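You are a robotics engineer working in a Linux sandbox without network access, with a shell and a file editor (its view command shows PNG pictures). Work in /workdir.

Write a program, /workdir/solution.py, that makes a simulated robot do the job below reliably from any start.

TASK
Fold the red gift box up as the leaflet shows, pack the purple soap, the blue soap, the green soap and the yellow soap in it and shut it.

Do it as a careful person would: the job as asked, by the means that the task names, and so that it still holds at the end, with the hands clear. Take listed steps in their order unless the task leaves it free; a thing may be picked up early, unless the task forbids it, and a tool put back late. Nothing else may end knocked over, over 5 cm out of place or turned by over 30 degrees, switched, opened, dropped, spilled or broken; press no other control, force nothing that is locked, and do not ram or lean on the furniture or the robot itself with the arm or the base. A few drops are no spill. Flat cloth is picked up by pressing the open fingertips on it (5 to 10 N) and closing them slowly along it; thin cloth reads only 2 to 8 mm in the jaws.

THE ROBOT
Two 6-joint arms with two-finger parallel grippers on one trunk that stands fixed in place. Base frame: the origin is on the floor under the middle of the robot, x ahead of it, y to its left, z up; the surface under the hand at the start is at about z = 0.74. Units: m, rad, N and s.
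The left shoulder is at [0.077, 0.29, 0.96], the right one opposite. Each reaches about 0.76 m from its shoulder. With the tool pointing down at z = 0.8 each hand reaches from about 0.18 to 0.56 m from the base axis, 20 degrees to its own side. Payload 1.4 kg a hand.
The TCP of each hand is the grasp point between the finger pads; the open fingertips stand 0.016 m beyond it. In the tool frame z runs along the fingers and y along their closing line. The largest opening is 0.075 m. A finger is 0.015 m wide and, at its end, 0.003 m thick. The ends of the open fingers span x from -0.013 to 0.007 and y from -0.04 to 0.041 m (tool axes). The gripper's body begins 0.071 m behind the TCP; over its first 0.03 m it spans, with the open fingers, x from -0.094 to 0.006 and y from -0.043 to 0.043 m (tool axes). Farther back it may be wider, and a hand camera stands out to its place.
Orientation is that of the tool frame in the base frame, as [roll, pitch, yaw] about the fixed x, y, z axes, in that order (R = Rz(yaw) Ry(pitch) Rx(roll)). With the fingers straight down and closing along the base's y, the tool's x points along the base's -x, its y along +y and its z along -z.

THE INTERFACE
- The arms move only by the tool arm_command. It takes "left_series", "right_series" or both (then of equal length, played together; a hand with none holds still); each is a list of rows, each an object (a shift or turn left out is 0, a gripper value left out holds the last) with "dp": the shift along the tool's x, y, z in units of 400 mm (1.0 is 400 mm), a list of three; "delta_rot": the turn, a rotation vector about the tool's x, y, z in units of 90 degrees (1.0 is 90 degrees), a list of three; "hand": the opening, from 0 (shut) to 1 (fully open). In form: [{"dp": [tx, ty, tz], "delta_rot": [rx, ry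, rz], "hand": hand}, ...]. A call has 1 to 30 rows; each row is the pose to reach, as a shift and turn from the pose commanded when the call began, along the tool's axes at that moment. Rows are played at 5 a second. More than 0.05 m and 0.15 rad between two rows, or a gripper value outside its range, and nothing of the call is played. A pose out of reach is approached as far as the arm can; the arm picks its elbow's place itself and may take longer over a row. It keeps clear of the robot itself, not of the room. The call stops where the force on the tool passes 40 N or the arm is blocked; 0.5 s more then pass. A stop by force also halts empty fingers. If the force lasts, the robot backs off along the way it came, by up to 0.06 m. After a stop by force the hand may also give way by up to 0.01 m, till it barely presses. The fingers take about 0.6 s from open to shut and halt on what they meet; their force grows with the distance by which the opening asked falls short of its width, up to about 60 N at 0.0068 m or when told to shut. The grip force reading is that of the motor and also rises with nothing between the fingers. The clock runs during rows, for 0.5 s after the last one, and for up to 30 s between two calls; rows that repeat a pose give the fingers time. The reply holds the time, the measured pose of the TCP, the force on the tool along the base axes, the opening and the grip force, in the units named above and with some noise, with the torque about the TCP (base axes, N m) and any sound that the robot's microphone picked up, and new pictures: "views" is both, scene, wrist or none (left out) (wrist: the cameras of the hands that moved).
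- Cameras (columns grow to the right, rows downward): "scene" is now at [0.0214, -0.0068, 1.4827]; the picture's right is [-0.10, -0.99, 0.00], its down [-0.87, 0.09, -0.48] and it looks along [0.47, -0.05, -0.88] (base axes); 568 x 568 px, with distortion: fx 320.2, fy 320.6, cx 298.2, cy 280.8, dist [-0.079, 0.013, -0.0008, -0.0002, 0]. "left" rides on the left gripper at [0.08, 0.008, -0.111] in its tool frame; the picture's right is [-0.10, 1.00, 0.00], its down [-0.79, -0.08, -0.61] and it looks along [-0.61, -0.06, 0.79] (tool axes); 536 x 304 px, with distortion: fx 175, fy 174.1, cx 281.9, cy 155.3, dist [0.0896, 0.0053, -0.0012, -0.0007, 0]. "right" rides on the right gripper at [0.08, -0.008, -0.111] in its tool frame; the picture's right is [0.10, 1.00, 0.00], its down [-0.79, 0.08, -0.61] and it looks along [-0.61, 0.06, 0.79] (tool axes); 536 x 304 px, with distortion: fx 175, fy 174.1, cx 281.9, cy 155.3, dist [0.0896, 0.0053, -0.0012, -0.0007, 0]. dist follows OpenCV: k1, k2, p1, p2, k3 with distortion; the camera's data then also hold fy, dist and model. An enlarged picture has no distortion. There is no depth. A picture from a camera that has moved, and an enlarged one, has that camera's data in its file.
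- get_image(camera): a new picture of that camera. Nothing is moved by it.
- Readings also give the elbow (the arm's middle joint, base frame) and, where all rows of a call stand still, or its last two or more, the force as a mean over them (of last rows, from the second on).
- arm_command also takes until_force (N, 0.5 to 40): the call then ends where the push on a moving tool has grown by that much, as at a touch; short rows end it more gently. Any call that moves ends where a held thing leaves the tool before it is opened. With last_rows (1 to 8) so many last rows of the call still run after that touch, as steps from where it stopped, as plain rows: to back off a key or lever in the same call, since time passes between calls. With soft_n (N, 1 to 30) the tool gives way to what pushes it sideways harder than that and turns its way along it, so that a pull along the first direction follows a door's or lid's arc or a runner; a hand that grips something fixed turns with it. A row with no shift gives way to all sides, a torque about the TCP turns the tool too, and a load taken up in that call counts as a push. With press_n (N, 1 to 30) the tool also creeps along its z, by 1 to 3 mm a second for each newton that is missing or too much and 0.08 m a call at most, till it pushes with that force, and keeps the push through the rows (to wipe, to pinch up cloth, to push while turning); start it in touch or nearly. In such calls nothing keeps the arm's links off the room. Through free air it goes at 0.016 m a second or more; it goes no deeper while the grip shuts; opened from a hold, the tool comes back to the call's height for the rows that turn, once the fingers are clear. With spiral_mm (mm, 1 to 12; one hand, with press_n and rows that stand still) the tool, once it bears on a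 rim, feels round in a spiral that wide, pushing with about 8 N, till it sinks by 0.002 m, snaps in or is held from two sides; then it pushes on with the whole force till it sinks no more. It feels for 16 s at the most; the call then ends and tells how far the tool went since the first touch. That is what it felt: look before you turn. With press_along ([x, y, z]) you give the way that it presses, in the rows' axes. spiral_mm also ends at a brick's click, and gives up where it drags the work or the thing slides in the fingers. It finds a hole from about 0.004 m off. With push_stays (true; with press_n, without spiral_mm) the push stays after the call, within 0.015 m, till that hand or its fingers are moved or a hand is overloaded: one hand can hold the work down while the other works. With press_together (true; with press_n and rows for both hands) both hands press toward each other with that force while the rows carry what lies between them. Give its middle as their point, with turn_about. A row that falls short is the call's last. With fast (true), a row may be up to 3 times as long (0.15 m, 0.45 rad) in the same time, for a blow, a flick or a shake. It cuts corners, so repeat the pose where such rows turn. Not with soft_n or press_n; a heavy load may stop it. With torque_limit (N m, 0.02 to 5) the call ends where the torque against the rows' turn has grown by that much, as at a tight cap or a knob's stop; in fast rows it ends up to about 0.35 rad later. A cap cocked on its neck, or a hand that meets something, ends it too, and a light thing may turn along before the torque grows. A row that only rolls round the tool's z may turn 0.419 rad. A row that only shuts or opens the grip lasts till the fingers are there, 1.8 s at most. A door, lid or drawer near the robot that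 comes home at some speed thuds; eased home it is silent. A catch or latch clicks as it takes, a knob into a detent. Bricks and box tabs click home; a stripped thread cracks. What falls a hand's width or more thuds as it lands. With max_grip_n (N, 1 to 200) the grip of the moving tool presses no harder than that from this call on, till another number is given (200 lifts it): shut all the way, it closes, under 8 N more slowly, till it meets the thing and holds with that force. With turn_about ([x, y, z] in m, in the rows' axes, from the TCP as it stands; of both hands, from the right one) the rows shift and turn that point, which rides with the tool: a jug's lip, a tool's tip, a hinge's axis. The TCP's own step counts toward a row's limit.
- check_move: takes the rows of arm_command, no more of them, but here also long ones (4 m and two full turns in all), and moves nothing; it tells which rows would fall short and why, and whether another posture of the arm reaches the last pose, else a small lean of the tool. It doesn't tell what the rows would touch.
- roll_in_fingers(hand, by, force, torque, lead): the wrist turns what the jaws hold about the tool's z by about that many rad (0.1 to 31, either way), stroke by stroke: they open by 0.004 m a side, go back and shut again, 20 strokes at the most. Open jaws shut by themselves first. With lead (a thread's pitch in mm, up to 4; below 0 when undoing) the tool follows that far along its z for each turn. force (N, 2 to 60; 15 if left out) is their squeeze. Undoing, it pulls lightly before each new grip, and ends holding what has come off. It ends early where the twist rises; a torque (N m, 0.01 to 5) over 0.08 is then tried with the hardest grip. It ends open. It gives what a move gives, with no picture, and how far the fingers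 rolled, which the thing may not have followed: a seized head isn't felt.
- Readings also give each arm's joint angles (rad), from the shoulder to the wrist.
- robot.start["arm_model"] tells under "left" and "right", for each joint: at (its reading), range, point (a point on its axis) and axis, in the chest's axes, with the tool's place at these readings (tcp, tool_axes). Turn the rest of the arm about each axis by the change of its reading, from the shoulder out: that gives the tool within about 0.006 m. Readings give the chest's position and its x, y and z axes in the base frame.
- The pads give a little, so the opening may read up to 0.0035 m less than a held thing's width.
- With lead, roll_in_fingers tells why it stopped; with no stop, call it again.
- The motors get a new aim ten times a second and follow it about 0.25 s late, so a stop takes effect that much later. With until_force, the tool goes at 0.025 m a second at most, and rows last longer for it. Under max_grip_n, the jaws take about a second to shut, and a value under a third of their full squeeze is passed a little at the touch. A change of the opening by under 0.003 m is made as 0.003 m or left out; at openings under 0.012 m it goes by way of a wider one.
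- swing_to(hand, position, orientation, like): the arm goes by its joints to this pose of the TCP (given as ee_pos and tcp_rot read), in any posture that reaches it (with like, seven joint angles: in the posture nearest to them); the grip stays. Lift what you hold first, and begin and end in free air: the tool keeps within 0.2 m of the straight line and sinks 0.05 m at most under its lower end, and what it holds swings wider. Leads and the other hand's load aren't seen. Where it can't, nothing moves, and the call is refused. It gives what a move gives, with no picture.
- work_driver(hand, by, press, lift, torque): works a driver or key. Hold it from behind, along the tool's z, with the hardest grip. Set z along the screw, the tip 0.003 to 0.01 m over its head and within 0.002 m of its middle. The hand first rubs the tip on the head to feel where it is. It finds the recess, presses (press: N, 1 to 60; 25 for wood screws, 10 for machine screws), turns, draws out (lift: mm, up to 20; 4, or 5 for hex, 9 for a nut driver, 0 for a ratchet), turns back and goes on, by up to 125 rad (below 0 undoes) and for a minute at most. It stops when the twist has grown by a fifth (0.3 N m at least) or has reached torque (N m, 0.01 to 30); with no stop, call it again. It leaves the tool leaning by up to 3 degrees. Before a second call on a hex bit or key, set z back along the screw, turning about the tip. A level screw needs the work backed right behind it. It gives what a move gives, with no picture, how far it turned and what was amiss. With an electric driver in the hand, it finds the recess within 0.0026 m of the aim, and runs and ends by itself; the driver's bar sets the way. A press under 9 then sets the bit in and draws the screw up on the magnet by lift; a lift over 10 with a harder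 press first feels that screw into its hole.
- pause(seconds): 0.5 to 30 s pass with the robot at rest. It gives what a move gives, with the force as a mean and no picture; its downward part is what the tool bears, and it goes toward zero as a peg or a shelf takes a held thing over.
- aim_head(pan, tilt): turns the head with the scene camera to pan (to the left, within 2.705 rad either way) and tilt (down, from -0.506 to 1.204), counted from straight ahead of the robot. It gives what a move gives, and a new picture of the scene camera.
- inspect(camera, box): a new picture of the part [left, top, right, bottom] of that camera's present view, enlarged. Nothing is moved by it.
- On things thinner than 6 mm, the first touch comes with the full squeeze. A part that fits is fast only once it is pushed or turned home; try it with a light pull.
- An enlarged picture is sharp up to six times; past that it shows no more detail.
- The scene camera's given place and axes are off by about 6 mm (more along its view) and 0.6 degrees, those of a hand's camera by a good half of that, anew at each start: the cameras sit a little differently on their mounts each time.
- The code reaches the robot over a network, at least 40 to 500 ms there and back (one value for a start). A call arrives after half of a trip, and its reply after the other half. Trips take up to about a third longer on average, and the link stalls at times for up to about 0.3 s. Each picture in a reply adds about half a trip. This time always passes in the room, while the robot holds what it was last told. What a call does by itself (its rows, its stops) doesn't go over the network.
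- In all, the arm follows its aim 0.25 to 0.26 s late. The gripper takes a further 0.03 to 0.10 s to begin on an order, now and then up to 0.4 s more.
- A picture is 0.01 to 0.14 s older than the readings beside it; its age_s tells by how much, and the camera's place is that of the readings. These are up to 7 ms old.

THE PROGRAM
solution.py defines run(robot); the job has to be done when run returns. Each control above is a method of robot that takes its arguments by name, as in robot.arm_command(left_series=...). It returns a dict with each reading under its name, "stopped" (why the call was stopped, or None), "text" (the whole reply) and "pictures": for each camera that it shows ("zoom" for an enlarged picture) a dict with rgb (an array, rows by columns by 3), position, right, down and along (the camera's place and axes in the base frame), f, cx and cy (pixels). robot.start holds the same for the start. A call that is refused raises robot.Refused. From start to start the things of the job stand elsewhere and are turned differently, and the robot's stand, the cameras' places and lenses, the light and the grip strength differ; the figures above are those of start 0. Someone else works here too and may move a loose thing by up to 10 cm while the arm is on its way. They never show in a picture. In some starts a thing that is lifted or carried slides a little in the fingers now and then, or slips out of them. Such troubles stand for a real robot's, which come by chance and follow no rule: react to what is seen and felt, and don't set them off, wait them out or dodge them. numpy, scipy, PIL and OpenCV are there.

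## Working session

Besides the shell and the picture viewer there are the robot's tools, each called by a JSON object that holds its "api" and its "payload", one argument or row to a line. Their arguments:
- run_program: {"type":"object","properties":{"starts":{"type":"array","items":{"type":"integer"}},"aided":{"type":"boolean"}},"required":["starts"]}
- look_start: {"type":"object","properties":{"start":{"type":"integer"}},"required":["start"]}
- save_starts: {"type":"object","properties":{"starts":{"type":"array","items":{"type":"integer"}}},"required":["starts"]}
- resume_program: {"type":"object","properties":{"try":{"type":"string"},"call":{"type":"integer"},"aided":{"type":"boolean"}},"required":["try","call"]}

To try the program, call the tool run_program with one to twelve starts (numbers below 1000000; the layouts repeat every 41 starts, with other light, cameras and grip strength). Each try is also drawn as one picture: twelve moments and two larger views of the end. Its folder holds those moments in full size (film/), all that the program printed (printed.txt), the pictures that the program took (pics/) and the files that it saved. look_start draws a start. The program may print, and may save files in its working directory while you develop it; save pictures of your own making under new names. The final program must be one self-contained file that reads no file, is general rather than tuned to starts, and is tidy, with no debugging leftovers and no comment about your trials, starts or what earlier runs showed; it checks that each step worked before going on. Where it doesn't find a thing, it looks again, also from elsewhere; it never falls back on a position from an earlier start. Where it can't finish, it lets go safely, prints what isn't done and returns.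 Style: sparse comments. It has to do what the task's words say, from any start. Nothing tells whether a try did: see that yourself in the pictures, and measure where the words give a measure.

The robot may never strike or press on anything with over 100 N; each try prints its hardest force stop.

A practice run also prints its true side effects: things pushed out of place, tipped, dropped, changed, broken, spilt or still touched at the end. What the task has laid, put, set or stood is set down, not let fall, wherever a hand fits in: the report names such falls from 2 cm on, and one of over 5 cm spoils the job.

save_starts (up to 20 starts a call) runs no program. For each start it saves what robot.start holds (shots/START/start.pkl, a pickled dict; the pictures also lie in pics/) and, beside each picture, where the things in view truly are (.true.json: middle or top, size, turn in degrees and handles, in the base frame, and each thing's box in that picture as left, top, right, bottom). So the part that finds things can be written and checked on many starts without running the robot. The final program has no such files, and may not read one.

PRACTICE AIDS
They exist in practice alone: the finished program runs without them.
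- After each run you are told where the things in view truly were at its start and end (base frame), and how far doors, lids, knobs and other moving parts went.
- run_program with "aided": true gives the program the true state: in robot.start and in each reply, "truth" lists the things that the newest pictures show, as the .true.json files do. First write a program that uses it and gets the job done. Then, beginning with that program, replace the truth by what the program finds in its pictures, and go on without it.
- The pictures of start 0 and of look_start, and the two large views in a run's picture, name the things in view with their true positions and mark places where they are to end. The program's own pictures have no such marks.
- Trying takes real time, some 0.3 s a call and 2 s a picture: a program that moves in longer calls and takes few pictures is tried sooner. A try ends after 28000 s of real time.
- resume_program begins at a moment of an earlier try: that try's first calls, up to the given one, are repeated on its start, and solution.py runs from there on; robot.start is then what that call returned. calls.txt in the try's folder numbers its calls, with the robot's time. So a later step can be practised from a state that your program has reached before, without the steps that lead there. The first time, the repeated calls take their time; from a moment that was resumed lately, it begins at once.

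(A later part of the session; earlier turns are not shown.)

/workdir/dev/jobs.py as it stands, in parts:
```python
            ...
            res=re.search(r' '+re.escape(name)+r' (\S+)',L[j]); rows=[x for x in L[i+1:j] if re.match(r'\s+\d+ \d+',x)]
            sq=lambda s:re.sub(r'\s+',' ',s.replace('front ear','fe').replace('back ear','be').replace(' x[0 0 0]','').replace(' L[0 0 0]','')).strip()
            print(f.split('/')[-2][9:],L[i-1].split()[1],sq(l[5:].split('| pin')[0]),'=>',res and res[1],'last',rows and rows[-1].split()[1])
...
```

```bash
cd /workdir; cat src/j_eyes.py src/i_plan.py; cat dev/lg.sh
```

```text
def view_of(rig, camera, picture=None):
    picture = picture or rig.call("get_image", camera=camera)["pictures"][camera]
    T = rig.arm[camera].camera(rig.arm[camera].read(rig.reply)) if camera in SIDE else camera_pose(picture) @ rig.skew
    return View(picture, T, rig.white[camera], rig.balls()).cover(*rig.room.leaflet)


def close_view(rig, P):
    """An enlarged picture of these points from the head's camera."""
    pixels = rig.scene.project(P)
    low, high = pixels.min(0), pixels.max(0)
    half = np.clip((high - low).max() / 2 + 18, 48, rig.scene.size.min() / 2)
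    middle = np.clip((low + high) / 2, half, rig.scene.size - half)
    reply = rig.call("inspect", camera="scene", box=np.r_[middle - half, middle + half].astype(int).tolist())
    return view_of(rig, "scene", reply["pictures"]["zoom"])


def survey(rig):
    """Finds the blank, the table and the leaflet, and sets the head's camera right by the blank."""
    for hand in SIDE:
        for way in (rig.posture(hand)[0], -1.4):
            rig.travel(hand, rig.arm[hand].at([way, -0.45, 1.8, 1.42, np.pi / 2, 0]))
    pan, tilt = rig.robot.start["head pan, tilt"]
    for swing in (0, 0.45, -0.45, 0.9, -0.9):
        if swing:
            rig.call("aim_head", pan=pan + swing, tilt=tilt)
        rig.scene = view_of(rig, "scene")
        match = red_in(rig.scene)
        box = fit_box(match, search_box(rig.scene, Box(HOME), np.arange(72) * 5 * DEG), {}, (8, 4, 2, 1))
        if match.misfit(match.drawings(box)) < 0.3:
            break
    else:
        raise Failed("the red gift box is not to be seen")
    view = close_view(rig, box.corners())
    rig.skew = inv(view.T) @ fit_camera(view, box, 0.008, 0.01, (4, 2, 1, 1))[0]
    rig.box, rig.scene.T, room = box, rig.scene.T @ rig.skew, rig.room
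    foot = find_leaflet(rig.scene, box, room, find_table(rig.scene, box, room))
    room.leaflet = [leaflet_block(foot, 0.02)]
    # The table stands in a corner of the room; its right end may be out of sight.
    right = min(room.ends[0] - 0.05, room.ends[1] - 1.29)
    room.fixtures = [leaflet_block(foot, 0.2), (room.edge @ pose([room.deep + 0.1, 0, 0]), np.array([0.1, 2, 2])),
                     (room.edge @ pose([0, right - 0.1, 0]), np.array([2, 0.1, 2]))]


def see_box(rig, earlier=()):
    """Looks where the box is now, and how the panels stand whose earlier angles are given."""
    known = rig.box
    for swing in (3, 9, 36, 36):
        rig.stand_aside()
        before = rig.box
        framed = np.r_[before.corners(), before.but(earlier).corners()]
        view = close_view(rig, framed)
        rig.last_look = framed, view.red + 1 - view.free
        box, misfit = find_box(view.cover(*rig.room.soap_blocks()), before, earlier)
        if misfit > 0.45:
            box = search_box(view_of(rig, "scene"), known, np.arange(-swing, swing + 1) * 5 * DEG)
            earlier = {**{name: known.angles[name] for name in ("back", "lid") if known.angles["lid"] > 3}, **dict(earlier)}
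        rig.note(box)
        if misfit <= 0.45 and np.abs(gap(before.T, box.T)[:2]).max() < 0.025:
            return
    if misfit > 0.45:
        raise Failed("the box is not to be seen as it should stand")


def box_still_there(rig):
    """Whether no red shows where the last look at the box found none."""
    framed, red = rig.last_look
    new = (close_view(rig, framed).red > 0.8) & (cv2.dilate(np.float32(red), np.ones((5, 5))) < 0.3)
    return cv2.morphologyEx(np.uint8(new), cv2.MORPH_OPEN, np.ones((3, 3))).sum() < 150


def views_of_soaps(rig, missing):
    """Views that may show the missing soaps: where they were last, the whole table, and then from the hands."""
    room = rig.room
    if room.soaps:
        yield close_view(rig, np.concatenate([block_points(T, SOAP) for T in room.soaps.values()]))
    unseen = PLAN[::8, ::8].reshape(-1, 3)
    unseen = unseen[(room.depth(unseen) > 0) & (distances(unseen, room.fixtures) > 0.02)]
    for hand in (None, "left", "right", "left", "right"):
        if hand:
            spots = np.array([room.soaps[name][:3, 3] for name in missing if name in room.soaps] or unseen)
            poses, share = looks_at(rig, hand, spots, [0.35, 0, TABLE + 0.17], [0.25, 0.5, 0.06])
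            if not len(poses) or not rig.travel(hand, poses[np.argmax(share + rig.rng.uniform(0, 0.2, len(share)))], JAWS):
                continue
            yield view_of(rig, hand)
            rig.stand_aside(hand)
        view = view_of(rig, "scene")
        spots = [T[:3, 3] for T, _ in (find_soap(view, name, rig.box, room) for name in missing) if T is not None]
        if spots:
            yield close_view(rig, np.concatenate([block_points(pose(p), SOAP) for p in spots]))


def see_soaps(rig):
    missing, best = set(HUES), {}
    for count, view in enumerate(views_of_soaps(rig, missing)):
        for name in sorted(missing):
            T, misfit = find_soap(view, name, rig.box, rig.room)
            if misfit < best.get(name, np.inf):
                rig.room.soaps[name], best[name] = T, misfit
            if best.get(name, np.inf) < 0.12 + 0.3 * count:
                missing.remove(name)
        if not missing:
            break
    if missing - set(best):
        raise Failed(f"the {min(missing - set(best))} soap is not to be seen")


def look(rig, earlier=()):
    see_box(rig, earlier)
    if not rig.inside() or rig.box.angles["back"] + rig.box.angles["lid"] < 85:
        see_soaps(rig)


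def soap_offset(rig, name, hand):
    """The small move that takes the soap from where it was seen to where the hand's camera has it; or None."""
    T, view = rig.room.soaps[name], view_of(rig, hand)
    if view.at(view.toward(T[:3, 3], rig.box).free, block_points(T, SOAP / 2, 4)[None]).mean() < 0.4:
        return np.eye(4)
    seen, misfit = find_soap(view, name, rig.box, rig.room, T[:3, 3])
    if seen is None or np.linalg.norm(gap(T, seen)[:2]) > 0.022:
        return None
    # The picture doesn't tell how far off the hand is along the line of sight.
    d, sight = gap(T, seen), unit(T[:3, 3] - view.T[:3, 3])
    shift = d[:3] - (d[:3] @ sight) * sight
    return shifted(slid(T, [0, 0, wrap(d[5], np.pi)]), shift) @ inv(T) if misfit < 0.12 else np.eye(4)


def looks_at(rig, hand, P, middle, spread):
    """Free poses of a hand over the table, and the share of these points that its camera takes in from each."""
    arm, view = rig.arm[hand], view_of(rig, hand)
    poses = pose(middle + rig.rng.uniform(-1, 1, (2500, 3)) * spread, leaning(rig.rng, 2500, 50))
    poses = poses[rig.merit(hand, poses, JAWS) > 20]
    pixels = np.array([view.project(P, T @ arm.mount) for T in poses]).reshape(len(poses), len(P), 2)
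    return poses, (view.inside(pixels) & ~((pixels[..., 1] > 130) & (np.abs(pixels[..., 0] - 280) < 140))).mean(1)


def viewpoints(rig, hand, count):
    """Postures as unlike each other as can be from which the hand's camera sees much of the blank."""
    poses, share = looks_at(rig, hand, rim_of(rig.box), rig.box.point(0, 0, 120), [0.16, 0.2, 0.05])
    poses = poses[share > min(0.45, 0.7 * share.max())]
    Q = rig.arm[hand].solve(poses)
    chosen = [np.argmin(np.abs(Q - rig.posture(hand)).max(1))]
    while len(chosen) < count:
        chosen.append(np.argmax(np.linalg.norm((Q[:, None] - Q[chosen]) * [2, 2, 1, 1, 1, 0.6], axis=-1).min(1)))
    tour = chosen[:1]
    while len(tour) < len(set(chosen)):
        tour.append(min(set(chosen) - set(tour), key=lambda k: np.abs(Q[k] - Q[tour[-1]]).max()))
    return poses[tour]


def calibrate(rig, hand):
    """Learns an arm's errors from how its camera sees the blank."""
    arm = rig.arm[hand]
    for attempt in range(3):
        arm.views, arm.errors = [], 0 * arm.errors
        for T in viewpoints(rig, hand, 10):
            rig.travel(hand, T, JAWS)
            view = view_of(rig, hand).cover(*rig.room.soap_blocks())
            seen, doubt = fit_camera(view, rig.box, 0.015, 0.06, (16, 16, 8, 8, 4, 2))
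            if doubt < 0.002:
                arm.learn(arm.read(rig.reply), seen)
        rig.stand_aside(hand)
        if not box_still_there(rig):
            look(rig)
        elif len(arm.views) > 4:
            return
    raise Failed(f"the {hand} hand's camera does not show the blank well")
AMPLE, GOOD = 15, 5
BULK = np.r_[N_FINGERS - 4, N_FINGERS + np.array([1, 7, 9, 10]), N_HAND + np.array([0, 2, 4, 6])]


def loads_at(place, loads):
    return np.concatenate([loads[..., :3] @ place[:3, :3].T, loads[..., 3:] @ place[:3, :3].T], -1)


def in_reach(rig, hand, path, place, steps):
    """The ways of a path that the hand can reach: their numbers, merits, postures and postures to ask for."""
    arm = rig.arm[hand]
    poses = place @ path.poses[:, steps]
    q = arm.solve(poses)
    off_edge = np.where(poses[..., 2, 3] < TABLE + 0.012, rig.room.depth(poses[..., :3, 3]) / MM - 8, 99)
    merit = np.minimum(path.spare, np.minimum(leeway(arm.asked(q)), off_edge).min(1))
    ways = np.flatnonzero(merit > 0)
    q = q[ways]
    asked = q + give(hand, q, loads_at(place, path.loads[ways][:, steps]))
    strain = np.linalg.norm((arm.at(asked) - poses[ways])[..., :3, 3], axis=-1)
    # A tightly folded arm reads its force badly.
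    unfolded = np.where(path.loads[ways][:, steps, 2] < -10, (2.7 - q[..., 2]) * 25, 99)
    ease = np.minimum.reduce([leeway(arm.asked(asked)), (0.095 - strain) * 500, unfolded])
    return ways, np.minimum(merit[ways], ease.min(1)), q, asked


def in_the_clear(rig, hand, path, place, steps, most, soaps, moving=()):
    """The best of those ways, rated also for what the arm might run into, with their spheres."""
    ways, merit, q, asked = in_reach(rig, hand, path, place, steps)
    wrist = links(hand, q)[0] @ np.r_[WRIST, 1]
    near = np.minimum(distances(wrist[..., :3], rig.room.fixtures + ROBOT_BLOCKS).min(1) / MM - 40, merit)
    best = np.argsort(-np.minimum(near, AMPLE) - 0.3 * path.liking[ways])[:most]
    best = best[near[best] > 0]
    ways, merit = ways[best], merit[best]
    true, asked = (spheres(hand, p[best], path.openings[steps]) for p in (q, asked))
    spare = np.minimum.reduce([rig.room.off_fixtures(true), off_itself(true), off_itself(asked) + 0.003])
    if soaps:
        spare = np.minimum(spare, 2 * off_things(true, soaps, False))
    for i, step in enumerate(steps):
        arm = true[:, i, N_HAND:] - place[:3, 3]
        blocks = [TOP] + path.boxes[step].blocks(moving)
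        spare[:, i] = np.minimum(spare[:, i], (distances(arm @ place[:3, :3], blocks) - LINK_RADII - 0.008).min(-1))
    merit = np.minimum(merit, spare.min(1) / MM)
    return tuple(v[merit > 0] for v in (ways, merit, true, asked))


def box_fits(room, corners, place):
    """Millimetres between the box and the fixtures, or by which it is safely on the table."""
    clear = distances(apply(place, corners), room.fixtures + ROBOT_BLOCKS[1:]).min() / MM
    return min(clear, room.depth(place[:3, 3]) / MM - 75)


def best_pair(liking, merit, arms, i, j, rounds):
    """Of the pairs of ways i and j, the best once the room between the arms is counted in."""
    (true_a, asked_a), (true_b, asked_b) = arms
    merit = np.minimum(merit, apart(asked_a[:, :, BULK][i], RADII[BULK], asked_b[:, :, BULK][j], RADII[BULK]).min(1) / MM - 11)
    order = np.argsort(-(merit + liking))
    order, best = order[merit[order] > 0], (-9, 0)
    for k in np.array_split(order[:20 * rounds], rounds):
        if not len(k) or merit[k[0]] + liking[k[0]] < best[0] + 1:
            break
        for P, Q, margin in ((true_a, true_b, 8), (asked_a, asked_b, 5)):
            merit[k] = np.minimum(merit[k], apart(P[i[k]], RADII, Q[j[k]], RADII).min(1) / MM - margin)
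        best = max(best, max(zip(np.where(merit[k] > 0, merit[k] + liking[k], -9), k)))
    return best


def best_way(rig, job, place, soaps=(), thorough=False):
    """Score, working hand, and the numbers of its way and of the helper's."""
    best = (-9, None, 0, 0)
    limit = min(AMPLE, box_fits(rig.room, job.corners, place))
    steps = np.union1d(spaced(len(job.work.boxes), 24), job.keys) if thorough else job.keys
    care = 3 if thorough else 1
    for hand in SIDE if limit > 0 else ():
        a, merit_a, *arm_a = in_the_clear(rig, hand, job.work, place, steps, 30 * care, soaps, job.moving)
        if not len(a) or (np.minimum(merit_a, limit) + job.work.liking[a]).max() < best[0]:
            continue
        b, merit_b, *arm_b = in_the_clear(rig, OTHER[hand], job.helper, place, steps, 80 * care, soaps)
        i, j = np.nonzero(np.abs(job.work.line[a, None] - job.helper.line[b]) < 0.025)
        liking = job.work.liking[a[i]] + job.helper.liking[b[j]]
        merit = np.minimum(np.minimum(merit_a[i], merit_b[j]), limit)
        keep = np.argsort(-(merit + liking))[:900 * care]
        i, j = i[keep], j[keep]
        score, k = best_pair(liking[keep], merit[keep], (arm_a, arm_b), i, j, 4 * care ** 2)
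        if score > best[0]:
            best = (score, hand, a[i[k]], b[j[k]])
    return best


def places_around(room, box, turnable):
    """Places for the box on a grid over the table, and what it costs to get there."""
    start = apply(inv(room.edge), box.T[:3, 3])
    square = np.arctan2(-room.edge[1, 0], -room.edge[0, 0])
    yaws = square + np.r_[-135, -112, -90, np.arange(-45, 46, 11.25)] * DEG if turnable else [box.yaw]
    depth, along, yaw = every(np.arange(0.095, 0.31, 0.025), start[1] + np.arange(-8, 9) * 0.045, yaws)
    places = pose(apply(room.edge, np.c_[depth, along, 0 * depth]) * [1, 1, 0], turn(yaw[:, None] * UP))
    cost = np.hypot(depth - start[0], along - start[1]) / 0.06 + np.abs(wrap(yaw - box.yaw)) / 0.5
    cost += 5 * turnable * (np.abs(wrap(yaw - square)) > 1)
    near = np.linalg.norm(places[:, :2, 3] - [0.25, 0], axis=1) < 0.48
    return places[near], cost[near]


def find_place(rig, jobs, box, soaps=()):
    """The value of the place that suits the next job and as many as can be of those after it, and that place."""
    places, cost = places_around(rig.room, box, can_turn(box))
    value = np.full(len(places), -99.0)
    for k in np.argsort(cost):
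        if cost[k] > 10 + 3 * min(len(jobs) - 1, 3) - value.max():
            break
        if way_for_box(rig.room, box, places[k], soaps)[1] < 0.003:
            continue
        score = best_way(rig, jobs[0], places[k], soaps)[0]
        value[k] = min(score, 10) - cost[k] - 20 * (score < 0)
        for job in jobs[1:4] if score > 4 and value[k] + 9 > value.max() else ():
            if best_way(rig, job, places[k], soaps)[0] < GOOD + 1:
                break
            value[k] += 3
    best = (-99, None)
    for k in np.argsort(-value)[:12]:
        if value[k] < max(best[0], -25):
            break
        quick, sure = (min(best_way(rig, jobs[0], places[k], soaps, thorough)[0], 10) for thorough in (False, True))
        if sure > 0 and value[k] + sure - quick > best[0]:
            best = (value[k] + sure - quick, places[k])
    return best


def can_turn(box):
    return any(55 < box.angles[name] < 110 for name in ("side+", "side-"))
#!/bin/bash
# dev/lg.sh RUN FROM TO : condensed log between call numbers
awk -v a=$2 -v b=$3 '{n=0; if ($1 ~ /^[0-9]+$/) n=$1; else if ($1=="CK"||$1=="box"||$1=="!") n=$2; if (n>0) cur=n} cur>=a && cur<=b' /workdir/runs/$1*/log.txt | grep -v "^## VIS" | sed 's/ x\[0 0 0\]//; s/ L\[0 0 0\]//; s/ t=[0-9]* clock=[0-9]*//; s/^ *//; s/  */ /g; s/ t-\?[01]\b//g; s/ d \[ \?-\?[01]\. -\?[01]\.\]//; s/(the readings.*//; s/front [0-9/]* rim [0-9/]* inner [0-9/]* side+ [0-9/]* fe+ [89][0-9/]* //' | cut -c1-${4:-190}
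```

```bash
cd /workdir; ls runs | grep 099; grep -n "^##" runs/099_start134*/log.txt | grep -v VIS | cut -c1-170 | tail -45
```

```text
099_start127
099_start129
099_start133
099_start134
099_start136
099_start137
099_start138
099_start140
099_start141
099_start142
8:## cal9
10:## cal10
16:## pkL(9)
21:## pkR(2)
27:## pkL(10)
34:## pkL(12)
345:## pkL(3)
355:## draw(69)
360:## pkL(216)
371:## draw(84)
378:## pkR(92)
385:## FAILED the yellow soap is not to be seen
```

```bash
cd /workdir; cat dev/harness.py
```

```text
import pickle,base64,time,traceback
np.set_printoptions(precision=3,suppress=True,linewidth=200)
NAMES={'right side':'side+','left side':'side-','right front ear':'front ear+','left front ear':'front ear-','right back ear':'back ear+','left back ear':'back ear-','front wall':'front','wall top':'rim','inner wall':'inner','back wall':'back','lid':'lid','right lid wing':'wing+','left lid wing':'wing-','lid flap':'flap'}
short=lambda n:n.replace('front ear','fe').replace('back ear','be')
LOGF=open('log.txt','w'); OBS=[]; BRIEF=[]; T_START=time.time()
def log(*a): print(*a,file=LOGF,flush=True)
def brief(s): BRIEF.append(s); log('##',s)
G=globals()
def hook(name,owner=None):
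    def deco(f):
        old=getattr(owner,name) if owner else G.get(name)
        g=lambda *a,**k:f(old,*a,**k)
        if owner: setattr(owner,name,g)
        else: G[name]=g
    return deco
Rig.n=0; Rig.watch=None; Rig.truth=None
@hook('call',Rig)
def _(old,s,name,**k):
    r=old(s,name,**k); s.n+=1
    more=[l for l in r['text'].split('\n') if not l.startswith(('left_','right_','chest','head pan','clock')) and 'joints allow' not in l and not l.startswith('stops so far')]
    if more and name=='arm_command':
        log('  !',s.n,' | '.join(more)[:260]); t=' '.join(more)
        BRIEF.append('!%d:'%s.n+('slip' if 'held thing' in t else 'reach' if 'out of reach' in t else 'stop' if r['stopped'] else t.replace('heard: ','')[:14]))
    if 'truth' in r and r.get('pictures'): s.truth=r['truth']
    return r
def true_box(s,prior):
    T={t['name'][13:] or 'box':t for t in s.truth if t['name'].startswith('red')}; A={NAMES[k]:v['now'] for k,v in T.items() if k in NAMES}; P=prior.T
    if 'box' in T: c=T['box']['centre']; P=lying(c[0],c[1],T['box']['yaw']*DEG)
    B=prior.but(A,P)
    if 'back' not in A and 'lid' in T:
        c=T['lid']['centre']; l=B.angles['lid']*DEG; y=apply(inv(P),c)[1]-0.0865
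        B=B.but({'back':(np.arctan2(c[2]-0.7415,y)-np.arctan2(0.0816*np.sin(l),0.048+0.0816*np.cos(l)))/DEG})
    return B,set(A),T.get('box',{}).get('tilt',0)
def true_soaps(s): return [pose(t['centre'],turn([0,0,t['yaw']*DEG])) for t in s.truth if t['name']=='soap']
def fmt(B,names): return ','.join('%.0f'%B.angles[n] for n in names)
def keep(s,tag,pic,**more):
    OBS.append(dict(tag=tag,n=s.n,pic={**{k:v for k,v in pic.items() if k!='rgb'},'png':cv2.imencode('.png',pic['rgb'][:,:,::-1])[1].tobytes()},truth=s.truth,balls=s.balls(),skew=s.skew,white=s.white,room=pickle.dumps(s.room.__dict__),
        prior=s.box and (s.box.T,s.box.angles),reply={k:v for k,v in s.reply.items() if k not in('pictures','truth')},arm={h:(s.arm[h].errors,s.arm[h].mount) for h in SIDE},**more))
TAG=['survey',()]
@hook('view_of')
def _(old,s,camera,picture=None):
    if picture is not None and camera!='scene': return old(s,camera,picture)
    picture=picture or picture_of(s,camera)
    keep(s,TAG[0],picture,camera=camera,names=TAG[1]); return old(s,camera,picture)
def picture_of(s,camera): return s.call('get_image',camera=camera)['pictures'][camera]
def tagged(name,tag):
    @hook(name)
    def _(old,s,*a):
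        was=TAG[:]; TAG[:]=tag,a[0] if a else ()
        try: return old(s,*a)
        finally: TAG[:]=was
for _a in(('see_box','box'),('see_soaps','soaps'),('box_still_there','still'),('soap_offset','hover'),('calibrate','cal')): tagged(*_a)
Rig.world=np.eye(4)
@hook('survey')
def _(old,s):
    old(s); r=s.room; f=inv(r.edge)@r.leaflet[0][0]
    if s.truth: s.world=s.box.T@inv(true_box(s,s.box)[0].T)
    log('survey edge %.0f %.1f deep %.0f ends %.0f %.0f leaflet %.0f %.0f'%(r.edge[:3,3]@r.edge[:3,0]*1e3,np.arctan2(r.edge[1,0],r.edge[0,0])/DEG,r.deep*1e3,r.ends[0]*1e3,r.ends[1]*1e3,f[0,3]*1e3-100,f[1,3]*1e3),'skew',(gap(np.eye(4),s.skew)*1e3).round(),'world',(gap(inv(s.world)@s.box.T,s.box.T)*1e3).round())
@hook('see_box')
def _(old,s,names=()):
    was=s.box; mf=[]; keepf=G['find_box']
    def fb(*a): r=keepf(*a); mf.append(round(float(r[1]),2)); return r
    G['find_box']=fb
    try: old(s,names)
    finally: G['find_box']=keepf
    B=s.box; d=gap(was.T,B.T); X,seen,tilt=true_box(s,B) if s.truth else (B,set(),0); e=gap(s.world@X.T,B.T)
    log('  box',s.n,edge_xy(s,B.T),'moved',(B.T[:3,:3].T@d[:3]*1e3).round()[:2],'%.1f'%(d[5]/DEG),'err',(e[:2]*1e3).round(),'%.1f'%(e[5]/DEG),mf,'tilt %s'%tilt if tilt else '',' '.join('%s %.0f%s'%(short(n),B.angles[n],'/%.0f'%X.angles[n] if n in seen else '') for n in CREASES if max(abs(B.angles[n]),abs(X.angles[n]))>1))
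    names=list(names)
    if names: BRIEF[-1]+='='+fmt(B,names[:3] if 'side' not in names[0] else names[:1])
    bad=[short(n)+'%.0f/%.0f'%(B.angles[n],X.angles[n]) for n in seen if abs(B.angles[n]-X.angles[n])>9]
    if bad: brief('VIS[%s]'%' '.join(bad))
@hook('see_soaps')
def _(old,s):
    was=dict(s.room.soaps); old(s); S=true_soaps(s) if s.truth else []
    for n,T in s.room.soaps.items():
        m=np.linalg.norm(gap(was[n],T)[:2]) if n in was else 1; U=min(S+[T@pose([1,0,0])],key=lambda U:np.linalg.norm((s.world@U)[:2,3]-T[:2,3])); e=gap(s.world@U,T)
        if m>0.006 or 0.006<np.linalg.norm(e[:3])<0.9: log('  soap',n,edge_xy(s,T),'moved %.0f'%(m*1e3),'err',(e[:3]*1e3).round(),'%.0f'%(wrap(e[5],np.pi)/DEG),[t['tilt'] for t in s.truth or [] if t['name']=='soap' and t['tilt']])
@hook('box_still_there')
def _(old,s):
    r=old(s)
    if not r: brief('boxmoved')
    return r
@hook('soap_offset')
def _(old,s,n,h):
    r=old(s,n,h); T=s.room.soaps[n]
    if r is None: brief('soapgone')
    else: d=gap(T,r@T); log('     offset',(T[:3,:3].T@d[:3]*1e3).round()[:2],'%.0f'%(d[5]/DEG))
    return r
CALS=[]
@hook('fit_camera')
def _(old,*a): r=old(*a); CALS.append(round(r[1]*1e3,1)); return r
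@hook('calibrate')
def _(old,s,h):
    CALS.clear(); old(s,h); a=s.arm[h]
    log('cal',h,len(a.views),(a.errors[:6]/DEG).round(1),(a.errors[6:9]*1e3).round(1),(a.errors[12:]*1e3).round(1),'res',*[round(1e3*np.linalg.norm((a.camera(r)@inv(a.mount)-v@inv(a.mount))[:3,3]),1) for r,v in a.views],'mf',*CALS)
    brief('cal%d'%len(a.views))
def state(s): return pickle.dumps({**{k:v for k,v in s.__dict__.items() if k not in('robot','reply','arm','room','box','truth','watch','job','plan','scene','last_look')},'scene':{k:s.scene.__dict__[k] for k in('T','f','centre','dist','size')},'arm':{h:s.arm[h].__dict__ for h in SIDE},'room':s.room.__dict__,'box':(s.box.T,s.box.angles)})
def checkpoint(s,tag):
    open(f'ck{s.n}.pkl','wb').write(state(s)); log('CK',s.n,tag,'t=%.0f clock=%.0f'%(time.time()-T_START,s.reply['clock'])); pickle.dump(OBS,open('obs.pkl','wb'))
def restore(s):
    d=min((pickle.loads(base64.b64decode(x)) for x in STATE),key=lambda d:sum(np.abs(d['asked'][h]-s.asked[h]).sum() for h in SIDE))
    for h in SIDE: s.arm[h].__dict__.update(d['arm'][h])
    s.room.__dict__.update(d.pop('room')); s.box=Box(*d.pop('box')); d.pop('arm'); s.scene=View.__new__(View); s.scene.__dict__.update(d.pop('scene')); s.__dict__.update(d)
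def where_in(s,h):
    B=s.box.T; W=inv(B)@s.where(h); return (W[:3,3]*1000+[0,0,1.5])
RAW=[]
@hook('advance',Stroke)
def _(old,k,end):
    s=k.rig; job=s.job; W=k.work; R=s.box.T[:3,:3].T; i=lambda v:' '.join('%d'%round(x) for x in v)
    for e in [*range(k.done+CHUNK,end,CHUNK),end]:
        old(k,e); miss=k.miss(); j=e-1; mark=W.marks.get(e,''); t=''; B=None
        if k.helpers and AIDED and (WATCH==2 and mark not in('table','press') and k.loads[k.hand][j].any() or WATCH and (mark in('held','deepest','squeezed','latch','ajar') or W.grips.get(e)==200) or WATCH==3):
            s.truth=None; picture_of(s,'scene'); tr=s.truth or []; B,seen,tilt=true_box(s,s.box) if tr else (s.box,set(),0)
            if not set(job.moving)<=seen: picture_of(s,k.hand); s.truth=tr+[x for x in s.truth or [] if x['name'] not in {y['name'] for y in tr}]; B,seen,tilt=true_box(s,s.box)
            t='true %s d %s%s'%(','.join('%.0f'%B.angles[n] if n in seen else '?' for n in job.moving+[n for n in ALSO if n not in job.moving]),(R@(s.world@B.T-s.box.T)[:3,3]*1000).round()[:2],' tilt %s'%tilt if tilt else '')
        log('    ',s.n,j,mark,fmt(W.boxes[j],job.moving) if k.helpers else '',t,'w%.0f g%.0f e[%s] L[%s] x[%s] F[%s] t%.0f'%(s.width(k.hand)*1e3,s.reply[k.hand+'_grip_force'],i(-R@miss*1000),i(R@k.loads[k.hand][j,:3]),i(R@k.extra),i(R@s.reply[k.hand+'_force']),s.trim[k.hand][2]*1e3),
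            *['| e[%s] F[%s] t%.0f'%(i(R@(s.where(o)-k.poses[o][j])[:3,3]*1000),i(R@s.reply[o+'_force']),s.trim[o][2]*1e3) for o in k.helpers])
Rig.job=None
@hook('perform')
def _(old,s,job,h,a,b):
    checkpoint(s,'before '+job.moving[0]); z=job.work.poses[a,len(job.work.boxes)//3]; p=job.helper.poses[b,9]
    log('  job',job.moving[0],h,'z',z[:3,2].round(2),'x',z[:3,0].round(1),'p',(z[:2,3]*1e3).round(),'| pin',(p[:2,3]*1e3).round(),p[:3,2].round(2),'from',fmt(s.box,job.moving))
    BRIEF.append(short('roll' if 'rim' in job.after and 'side+' in job.after else 'shut' if job.after.get('back',0)>60 else job.moving[0])+h[0].upper())
    s.job=job; old(s,job,h,a,b); s.job=None
def edge_xy(s,T): return '%.0f,%.0f,%.0f'%(*(apply(inv(s.room.edge),T[:3,3])[:2]*1e3),wrap(np.arctan2(T[1,0],T[0,0])-np.arctan2(s.room.edge[1,0],s.room.edge[0,0])-np.pi)/DEG)
for _name in('tow_box','drag_blank'):
    @hook(_name)
    def _(old,s,goal,_name=_name): checkpoint(s,_name); log('  ',_name,edge_xy(s,s.box.T),'->',edge_xy(s,goal)); BRIEF.append(_name[:3]); old(s,goal)
@hook('carry')
def _(old,s,n,h,f,w,l,g):
    checkpoint(s,'carry'); log('  carry',n,h,edge_xy(s,s.room.soaps[n]),'->',edge_xy(s,g),'leans %.0f %.0f tip %.0f'%(lean_of(f),lean_of(l),np.arccos(min(1,g[2,2]))/DEG)); old(s,n,h,f,w,l,g)
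    d=gap(g,s.room.soaps[n]); brief('%s%s(%.0f)'%('PK' if in_tray(s.box,g) else 'pk',h[0].upper(),np.linalg.norm(d[:2])*1e3)); log('     off',(g[:3,:3].T@d[:3]*1e3).round(),'%.0f'%(wrap(d[5],np.pi)/DEG))
@hook('press')
def _(old,s,h,T,f,shift=0*UP,friction=0.4,meanwhile=None):
    if shift.any(): log('  draw',h,(shift*1e3).round(),'lean %.0f'%lean_of(T)); return old(s,h,T,f,shift,friction)
    W=inv(s.box.T)@T; log('  press',h,(W[:3,3]*1e3).round(),'z',W[:3,2].round(2),'x',W[:3,0].round(2)); BRIEF.append('prs'); old(s,h,T,f,meanwhile=meanwhile)
    if AIDED: picture_of(s,'scene'); log('     true',fmt(true_box(s,s.box)[0],['front','rim','inner']))
@hook('draw_nearer')
def _(old,s,n):
    T=s.room.soaps[n]; r=old(s,n)
    if r: brief('draw(%.0f)'%(np.linalg.norm(gap(T,s.room.soaps[n])[:2])*1e3))
    return r
@hook('plan_places')
def _(old,s,jobs,free=False):
    s.plan=old(s,{n:j for n,j in jobs.items() if not(free and folded(s.box,n))},free); BRIEF.append('plan')
    log('plan',[(short(n),edge_xy(s,P.T)) for n,(P,_) in s.plan.items()]); return s.plan
def run(robot):
    if STATE:
        for h in(*SIDE,'scene'): robot.start.setdefault('pictures',{}).setdefault(h,dict(position=[0,0,0],right=[1,0,0],down=[0,1,0],along=[0,0,1],rgb=np.uint8(np.random.rand(8,8,3)*200)))
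    G['AIDED']='truth' in robot.start; s=Rig(robot)
    if STATE: restore(s); G['survey']=G['calibrate']=lambda *a:None
    try: MAIN(s); brief('DONE')
    except (Failed,robot.Refused) as e: brief('FAILED %s'%e); log(traceback.format_exc())
    except Exception: brief('ERROR '+traceback.format_exc()[-700:])
    if s.box: checkpoint(s,'end')
    if LOOK_AWAY:
        try: s.robot.aim_head(pan=2.6,tilt=-0.4)
        except Exception: pass
    print(' '.join(BRIEF),'| n=%d clock=%.0f t=%.0f'%(s.n,s.reply['clock'],time.time()-T_START))
CHUNK=99; LOOK_AWAY=False; WATCH=1; ALSO=[]; MAIN=lambda s:do_the_job(s)
```

```bash
cd /workdir; sed -n 305,386p runs/099_start134*/log.txt | sed 's/ x\[0 0 0\]//; s/ L\[0 0 0\]//; s/  */ /g' | cut -c1-230
```

```text
 491 8 table 0 w57 g0 e[-2 -1 0] L[0 0 -13] F[0 1 18] t-2 | e[0 0 0] F[2 0 17] t-2
 492 13 press 0 w58 g4 e[0 1 0] L[0 -9 -11] F[2 11 14] t-2 | e[1 0 0] F[2 -2 24] t-1
 493 14 press 0 w58 g4 e[0 1 0] L[0 -9 -20] F[-2 4 27] t-2 | e[1 0 0] F[2 -3 22] t-1
 494 24 press 0 w55 g14 e[0 2 0] L[0 -9 -20] F[-1 9 25] t-2 | e[1 0 0] F[2 -3 22] t-1
 495 28 press 12 w50 g13 e[0 5 0] L[0 -9 -14] F[-3 7 12] t-2 | e[1 0 0] F[0 -3 21] t-1
 497 31 27 true 23 d [ 1. -3.] w47 g8 e[0 7 1] L[0 -9 -13] F[4 13 12] t-2 | e[1 0 0] F[-1 -4 21] t-1
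 498 37 7 w49 g0 e[-1 1 0] F[1 1 2] t-2 | e[2 -2 -1] F[1 0 21] t-1
 499 39 table 7 w49 g0 e[-2 1 -1] L[0 0 -5] F[0 2 11] t-2 | e[2 -2 -1] F[0 0 21] t-1
 501 49 held 28 true 22 d [ 1. -4.] w50 g5 e[-2 2 -2] L[0 -9 2] F[-1 11 -2] t-2 | e[2 -1 0] F[0 -1 21] t-1
 502 51 42 w46 g3 e[-4 2 -1] L[0 -6 0] x[-1 1 2] F[3 9 2] t-2 | e[3 -4 -1] F[-1 -1 21] t-1
 503 52 55 w40 g4 e[-4 5 -2] L[0 -4 0] x[1 0 1] F[-5 7 1] t-2 | e[2 -3 0] F[2 -1 22] t-0
 504 53 70 w35 g5 e[-4 11 -2] L[0 -3 0] x[2 -2 0] F[-3 11 4] t-2 | e[1 -4 0] F[5 -4 22] t-0
 505 53 70 w35 g2 e[4 -9 4] L[0 -3 0] x[4 -6 -3] F[-4 4 2] t-2 | e[2 -5 -1] F[6 -7 20] t-0
 506 54 85 w30 g2 e[4 -15 2] L[0 -5 -1] x[3 -4 -3] F[2 6 0] t-2 | e[2 -4 0] F[3 -3 21] t-0
 507 55 100 w30 g2 e[4 -6 3] L[0 -4 -2] F[3 6 0] t-2 | e[2 -3 -1] F[0 -1 21] t-0
 508 56 114 w30 g1 e[2 2 0] L[0 -4 -3] x[-1 2 -1] F[1 5 0] t-2 | e[3 -5 -2] F[0 0 20] t-0
 510 57 deepest 122 true 98 d [ 2. -7.] w30 g2 e[1 5 0] L[0 -3 -3] x[-1 1 0] F[-1 1 4] t-2 | e[3 -5 -2] F[0 1 19] t-0
 512 57 deepest 122 true 101 d [ 2. -7.] w30 g1 e[1 5 -2] L[0 -3 -3] x[-1 1 -1] F[0 1 2] t-2 | e[1 -5 -1] F[1 -1 22] t0
 514 57 deepest 122 true 102 d [ 3. -7.] w30 g2 e[0 4 -1] L[0 -3 -3] x[-1 0 1] F[3 7 -1] t-2 | e[3 -4 -2] F[-2 -1 21] t0
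 515 65 85 w30 g0 e[0 1 -2] F[0 0 -2] t-2 | e[0 -3 -1] F[-1 1 -2] t0
 box 518 93,417,13 moved [ 4. -6.] 1.6 err [-1. -1.] 0.3 [0.04] front 91/89 rim 84/89 inner 92/90 flap 56/56 side+ 89/89 fe+ 90 be+ 88/89 wing+ 90/90 side- 90 fe- 90 be- 89 wing- 91/90
CK 521 before lid t=1656 clock=924
 job lid right z [ 0. -0.53 -0.85] x [1. 0. 0.] p [ 0. 269.] | pin [22. 9.] [-0.06 0.27 -0.96] from 0,56
 525 4 0,56 w72 g0 e[1 -1 2] F[2 1 2] t-1 | e[0 -2 -4] F[-7 -1 5] t-3
 526 26 32,56 w72 g0 e[-2 -2 -2] F[0 -1 -1] t-2 | e[1 -2 -5] F[1 -1 -2] t-3
 box 529 88,431,13 moved [ 3. -15.] -0.9 err [-1. -1.] -0.6 [0.03] front 90/89 rim 84/89 inner 92/90 lid 32/32 flap 56/56 side+ 89/89 fe+ 90 be+ 87/89 wing+ 90/90 side- 89 fe- 90 be- 89 wing- 90/90
 soap blue 51,627,23 moved 5 err [-8. -7. 0.] 4 []
CK 532 before back t=1684 clock=945
 job back right z [-0.17 -0.82 -0.55] x [ 1. -0.1 -0.1] p [ 0. 168.] | pin [ 24. -15.] [-0.03 -0.13 -0.99] from 0,32
 536 9 0,104 w0 g46 e[-2 -1 0] L[0 -2 -1] F[2 6 4] t-4 | e[3 -1 -4] F[-2 -1 2] t-3
 537 12 0,74 w0 g45 e[1 -2 -1] F[0 1 2] t-4 | e[3 0 -5] F[-3 0 6] t-3
 538 14 table 0,74 w0 g45 e[3 2 1] L[0 0 -4] F[0 11 14] t-3 | e[3 -1 -5] F[-3 -1 5] t-3
 box 544 88,465,21 moved [-13. -32.] 8.6 err [-0. -1.] 0.0 [0.09] front 91 rim 86 inner 94 back 4 lid 45/40 flap 56/56 side+ 88 fe+ 90 be+ 87 wing+ 91/90 side- 90 fe- 90 be- 89 wing- 89/90
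 soap green 233,398,-53 moved 39 err [-6. 37. 0.] -63 []
 soap yellow 43,567,19 moved 18 err [-2. -2. 0.] 2 []
plan [('back', '88,465,21'), ('shut', '88,465,21')]
CK 560 carry t=1748 clock=990
 carry purple left 274,455,19 -> 42,135,-41 leans 42 42 tip 0
 offset [ 4. -4.] -0
 soap green 260,363,-129 moved 44 err [-12. -6. 0.] 41 []
## pkL(3)
 off [-1. -3. 0.] -0
 draw right [-63. -50. 0.] lean 63
 582 2 w0 g46 e[-2 -1 -2] F[8 4 3] t-4
 583 4 press w0 g45 e[0 0 -1] L[0 0 -1] F[-6 -4 0] t-2
 584 8 press w0 g45 e[-1 0 -1] L[0 0 -3] F[-2 0 3] t-2
 585 12 press w0 g45 e[7 0 -1] L[2 3 -3] F[-4 -3 3] t-2
 586 16 deepest w0 g46 e[8 1 -2] L[2 3 -3] F[-3 -3 2] t-2
 587 20 w0 g46 e[1 -1 0] F[-5 -3 -3] t-2
 soap green 252,295,17 moved 11 err [-1. -3. 0.] 7 []
## draw(69)
CK 599 carry t=1838 clock=1058
 carry yellow left 43,567,21 -> 242,495,21 leans 43 42 tip 0
 offset [ 4. -4.] -3
 soap green 252,286,-6 moved 9 err [ -7. -10. 0.] -16 []
## pkL(216)
 off [ 163. -142. 0.] -1
 draw right [-80. -8. 0.] lean 46
 618 2 w0 g45 e[-3 -3 4] F[-2 -2 2] t-1
 619 2 w0 g45 e[-1 -3 2] F[-4 -2 1] t-4
 620 4 press w0 g45 e[-2 -3 6] L[0 0 -1] F[-2 -1 6] t-6
 621 8 press w0 g46 e[0 -4 6] L[0 0 -3] F[-3 -2 6] t-6
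 622 12 press w0 g45 e[12 -2 6] L[3 2 -3] F[-5 -3 5] t-6
 623 16 deepest w0 g45 e[13 -2 6] L[3 2 -3] F[-4 -2 7] t-6
 624 20 w0 g45 e[6 2 -4] F[-2 -2 -2] t-6
 soap green 193,226,10 moved 9 err [-2. -1. 0.] 0 []
## draw(84)
CK 628 carry t=1895 clock=1103
 carry green right 193,226,10 -> 102,195,-32 leans 36 35 tip 0
 offset [0. 0.] 0
 soap blue 44,654,-1 moved 23 err [-2. -4. 0.] -2 []
 soap green 193,210,-133 moved 15 err [-13. -20. 0.] 27 []
 soap yellow 11,596,26 moved 39 err [-3. -4. 0.] -1 []
## pkR(92)
 off [-69. -61. 0.] 79
CK 655 carry t=1945 clock=1147
 carry green right 193,210,-133 -> 122,175,-34 leans 43 42 tip 0
 offset [0. 0.] 0
 ! 658 stopped in row 7 (right hand): the force on the tool passed its limit at 49 N (the readings are from after the stop); the commanded pose is now the measured one
 ! 659 stopped in row 4 (right hand): the force on the tool passed its limit at 42 N (the readings are from after the stop); the commanded pose is now the measured one
## FAILED the yellow soap is not to be seen
Traceback (most recent call last):
```

```bash
cd /workdir; ls runs/099_start134; ls runs/099_start134/pics | awk -F_ '$1>=518' | grep png | tr '\n' ' '; cat dev/mont.py; cat src/g_rig.py
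```

```text
calls.txt
ck131.pkl
ck164.pkl
ck200.pkl
ck216.pkl
ck221.pkl
ck226.pkl
ck242.pkl
ck248.pkl
ck279.pkl
ck331.pkl
ck347.pkl
ck352.pkl
ck368.pkl
ck393.pkl
ck430.pkl
ck449.pkl
ck485.pkl
ck521.pkl
ck532.pkl
ck560.pkl
ck57.pkl
ck599.pkl
ck628.pkl
ck655.pkl
ck66.pkl
ck684.pkl
ck75.pkl
ck87.pkl
ck99.pkl
film
film.png
log.txt
obs.pkl
pics
printed.txt
solution.py
525_scene.png 529_scene.png 538_scene.png 540_scene.png 542_scene.png 546_zoom.png 547_zoom.png 548_scene.png 549_zoom.png 552_zoom.png 557_zoom.png 558_zoom.png 559_scene.png 560_zoom.png 563_zoom.png 572_zoom.png 573_zoom.png 574_scene.png 575_zoom.png 576_left.png 578_left.png 580_scene.png 581_right.png 583_right.png 585_scene.png 586_left.png 588_left.png 590_left.png 598_zoom.png 599_scene.png 600_zoom.png 601_left.png 603_left.png 605_scene.png 606_right.png 608_right.png 617_zoom.png 618_scene.png 619_zoom.png 620_left.png 622_left.png 624_scene.png 625_right.png 627_right.png 629_left.png 634_zoom.png 635_scene.png 636_zoom.png 637_left.png 639_left.png 641_scene.png 642_right.png 644_right.png 654_zoom.png 655_scene.png 656_zoom.png 658_right.png 663_zoom.png 664_scene.png 665_zoom.png 666_left.png 668_left.png 670_scene.png 671_right.png 673_right.png 675_scene.png 676_left.png 678_left.png 680_scene.png 681_right.png 683_right.png 685_right.png 689_zoom.png 690_scene.png 691_zoom.png 692_left.png 694_left.png 696_scene.png 697_zoom.png 698_right.png 700_right.png 702_scene.png 703_left.png 705_left.png 707_scene.png 708_right.png 710_right.png 712_scene.png 713_scene.png import sys,cv2,numpy as np
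# usage: mont.py cols width files...
cols=int(sys.argv[1]); w=int(sys.argv[2]); ims=[]
for f in sys.argv[3:]:
    im=cv2.imread(f); im=cv2.resize(im,(w,int(im.shape[0]*w/im.shape[1])),interpolation=cv2.INTER_AREA if w<im.shape[1] else cv2.INTER_CUBIC)
    g=np.percentile(im,97); im=(255*np.clip(im/max(g,60),0,1)**0.75).astype(np.uint8)
    cv2.putText(im,f.split('/')[-1][:-4],(3,14),0,0.5,(0,255,255),1); ims.append(im)
rows=[]
for i in range(0,len(ims),cols):
    r=ims[i:i+cols]; h=max(x.shape[0] for x in r)
    r=[np.pad(x,((0,h-x.shape[0]),(0,0),(0,0))) for x in r]+[np.zeros((h,w,3),np.uint8)]*(cols-len(r))
    rows.append(np.hstack(r))
cv2.imwrite('/workdir/pics/m.png',np.vstack(rows))
class Rig:
    """Moves the hands to true poses and keeps them clear of the room."""

    def __init__(self, robot):
        self.robot, self.reply = robot, robot.start
        self.arm = {hand: Arm(hand, robot.start) for hand in SIDE}
        self.asked = {hand: self.arm[hand].read(robot.start) for hand in SIDE}
        self.opening = {hand: robot.start[hand + "_opening"] for hand in SIDE}
        self.trim = {hand: np.zeros(3) for hand in SIDE}
        self.room, self.box, self.clicks, self.halted = Room(), None, 0, set()
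        self.white = {camera: white_of(picture) for camera, picture in robot.start["pictures"].items()}
        self.scene, self.skew, self.last_look = None, np.eye(4), None
        self.rng = np.random.default_rng(0)

    def call(self, name, **arguments):
        reply = getattr(self.robot, name)(**arguments)
        if "left_ee_pos" in reply:
            self.reply = reply
        self.clicks += reply["text"].count("click")
        return reply

    def inside(self):
        return [name for name, T in self.room.soaps.items() if in_tray(self.box, T)]

    def note(self, box):
        """Notes how the box stands now; the soaps in it have gone along."""
        for name in self.inside():
            self.room.soaps[name] = box.T @ inv(self.box.T) @ self.room.soaps[name]
        self.box = box

    def where(self, hand):
        """A load bends the joints further than their readings show."""
        arm = self.arm[hand]
        read = arm.read(self.reply)
        bent = joints(hand, self.asked[hand]) - joints(hand, read)
        return arm.at(arm.solve(arm.true(read)) - UNSEEN_GIVE * bent)

    def aim(self, hand):
        return shifted(self.arm[hand].true(self.asked[hand]), -self.trim[hand])

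    def posture(self, hand):
        return self.arm[hand].solve(self.where(hand))

    def width(self, hand):
        return self.reply[hand + "_opening"]

    def body(self, hand):
        return spheres(hand, self.posture(hand), self.width(hand))

    def balls(self):
        return np.concatenate([np.c_[self.body(hand), RADII] for hand in SIDE])

    def loaded(self, hand, T, force, torque=(0, 0, 0)):
        """The pose to ask for so that the soft arm, standing at T, exerts this force and torque."""
        q = self.arm[hand].solve(T)
        return self.arm[hand].at(q + give(hand, q, np.concatenate(np.broadcast_arrays(force, torque), -1)))

    def force_for(self, hand, T, shift):
        """The change of force that moves the fingertips so far."""
        return np.linalg.solve((self.loaded(hand, T, 0.1 * np.eye(3)) - self.loaded(hand, T, 0 * UP))[:, :3, 3], 0.1 * shift)

    def rows(self, hand, steps):
        start, out = self.asked[hand] @ inv(TIP), []
        for T, opening in steps:
            step = inv(start) @ T @ inv(TIP)
            out.append({"dp": (step[:3, 3] / 0.4).tolist(), "delta_rot": (rotvec(step) / (np.pi / 2)).tolist(),
                        "hand": float(np.clip(opening / JAWS, 0, 1))})
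        return out

    def play(self, paths, **options):
        """Plays lists of poses, or of (pose, opening), for one hand or both. Tells whether all went through."""
        steps = {hand: [(self.asked[hand], self.opening[hand])] for hand in paths}
        for row in zip(*paths.values()):
            goals = {hand: item if isinstance(item, tuple) else (item, steps[hand][-1][1])
                     for hand, item in zip(paths, row)}
            ways = {hand: gap(steps[hand][-1][0], self.arm[hand].order(shifted(T, self.trim[hand])))
                    for hand, (T, _) in goals.items()}
            n = int(max(max(np.linalg.norm(d[:3]) / 0.046, np.linalg.norm(d[3:]) / 0.145) for d in ways.values())) + 1
            for hand, d in ways.items():
                steps[hand] += [(nudged(steps[hand][-1][0], d * (i + 1) / n), goals[hand][1]) for i in range(n)]
        first, tries = 1, 0
        while first < max(map(len, steps.values())):
            part = {hand: steps[hand][first:first + 30] for hand in paths}
            leads = {hand: between(self.asked[hand], part[hand][0][0], 0.047, 0.147) for hand in paths}
            extra = max(map(len, leads.values())) - 1
            for hand in paths:
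                lead = [leads[hand][min(i, len(leads[hand]) - 1)] for i in range(extra)]
                part[hand] = ([(T, part[hand][0][1]) for T in lead] + part[hand])[:30]
            reply = self.call("arm_command", **{h + "_series": self.rows(h, part[h]) for h in paths}, **options)
            cut = reply["stopped"] or "out of reach" in reply["text"] or "now the measured" in reply["text"]
            for hand in paths:
                self.asked[hand], self.opening[hand] = part[hand][-1]
                if cut:
                    self.asked[hand] = self.arm[hand].read(reply)
                    self.halted.add(hand)
            slip = re.search(r"row (\d+) [^\n]*held thing left", reply["text"])
            if slip and tries < 4:
                first, tries = first + max(0, int(slip[1]) - 1 - extra), tries + 1
            elif cut:
                return False
            else:
                first += 30 - extra
        return True

    def move(self, hand, T, opening=None, step=0.04, rest=0, **options):
        opening = self.opening[hand] if opening is None else opening
        path = between(self.aim(hand), T, step, min(step * 5, 0.14)) + [T] * rest
        return self.play({hand: [(T, opening) for T in path]}, **options)

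    def merit(self, hand, poses, opening, box=None, alone=False, without=(), touching=False):
        """Millimetres of room to spare for each pose."""
        q = self.arm[hand].solve(poses)
        merit = leeway(self.arm[hand].asked(q))
        able = merit > 0
        if not able.any():
            return merit
        others = [] if alone else [self.body(OTHER[hand])]
        spare = self.room.clearance(spheres(hand, q[able], opening), box or self.box, others, without, touching)
        merit[able] = np.minimum(merit[able], spare / MM)
        return merit

    def travel(self, hand, T, opening=None):
        """Goes to T by a clear way, and notes how far the arm sags there."""
        opening = self.opening[hand] if opening is None else opening
        arm, other = self.arm[hand], self.body(OTHER[hand])
        if hand in self.halted:
            # After a stop, only a reading in free air tells what the arm is now told.
            self.asked[hand], self.trim[hand] = arm.read(self.reply), np.zeros(3)
            self.halted.remove(hand)
        widest = max(opening, self.width(hand))
        start, goal = arm.solve(self.aim(hand)), arm.solve(T)

        def spare(q):
            P = spheres(hand, q, widest)
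            ahead = dot(P[:, N_HAND + 2] - P[:, -1], unit(P[:, -1] - [0.06, 0.3 * SIDE[hand], 0.96]))
            return np.minimum(self.room.clearance(P, self.box, [other]), ahead - 0.06)

        for margin in (0.02, 0.008, 0.0):
            way = find_way(start, goal, spare, margin, self.rng)
            if way:
                break
        else:
            raise Failed(f"there is no clear way for the {hand} hand")
        self.trim[hand] *= UP
        arrived = self.play({hand: [(pose, opening) for pose in poses_along(arm, way, 0.045)]})
        if arrived:
            self.trim[hand] = np.clip(self.trim[hand] + (T - self.where(hand))[:3, 3], -0.012, 0.012) * UP
        return arrived

    def stand_aside(self, *hands):
        """Takes the hands where they hide least of the work from the head's camera."""
        sights = np.concatenate([self.box.corners()] + [np.tile(T[:3, 3], (5, 1)) for T in self.room.soaps.values()])
        for hand in hands or sorted(SIDE, key=lambda hand: -self.where(hand)[2, 3]):
            way, reach, z = every(np.arange(-10, 100, 15) * DEG, (0.16, 0.22, 0.28), (0.95, 1.02, 1.09))
            out = np.c_[np.cos(way), SIDE[hand] * np.sin(way), 0 * way]
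            poses = pose([0.06, 0.3 * SIDE[hand], 0] + out * reach[:, None] + UP * z[:, None], frame(-UP, -out))
            q = self.arm[hand].solve(poses)
            hides = [hidden(self.scene.T[:3, 3], sights, np.c_[P, RADII + 0.03]).mean() for P in spheres(hand, q, JAWS)]
            merit = self.merit(hand, poses, JAWS)
            value = np.minimum(merit, 15) - 200 * (merit < 2) - 100 * np.array(hides) - 9 * (np.abs(way) < 0.3)
            best = np.argmax(value - 4 * np.abs(q - self.posture(hand)).max(1))
            if np.abs(q[best] - self.posture(hand)).max() > 0.1:
                self.travel(hand, poses[best])

    def back_off(self, *hands):
        """Lets go and lifts the hands straight up from wherever they have got to."""
        for hand in hands:
            T = self.where(hand)
            opening = min(JAWS, self.width(hand) + 0.012) if self.width(hand) > 0.002 else 0
            self.play({hand: [(T, opening)] * 3 + [shifted(backed(T, d), 2 * d * UP) for d in (0.005, 0.012, 0.02)]},
                      max_grip_n=200)
```

```bash
cd /workdir/runs/099_start134/pics; python /workdir/dev/mont.py 4 380 548_scene.png 557_zoom.png 559_scene.png 574_scene.png 599_scene.png 618_scene.png 635_scene.png 655_scene.png
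```

```text
(no output)
```

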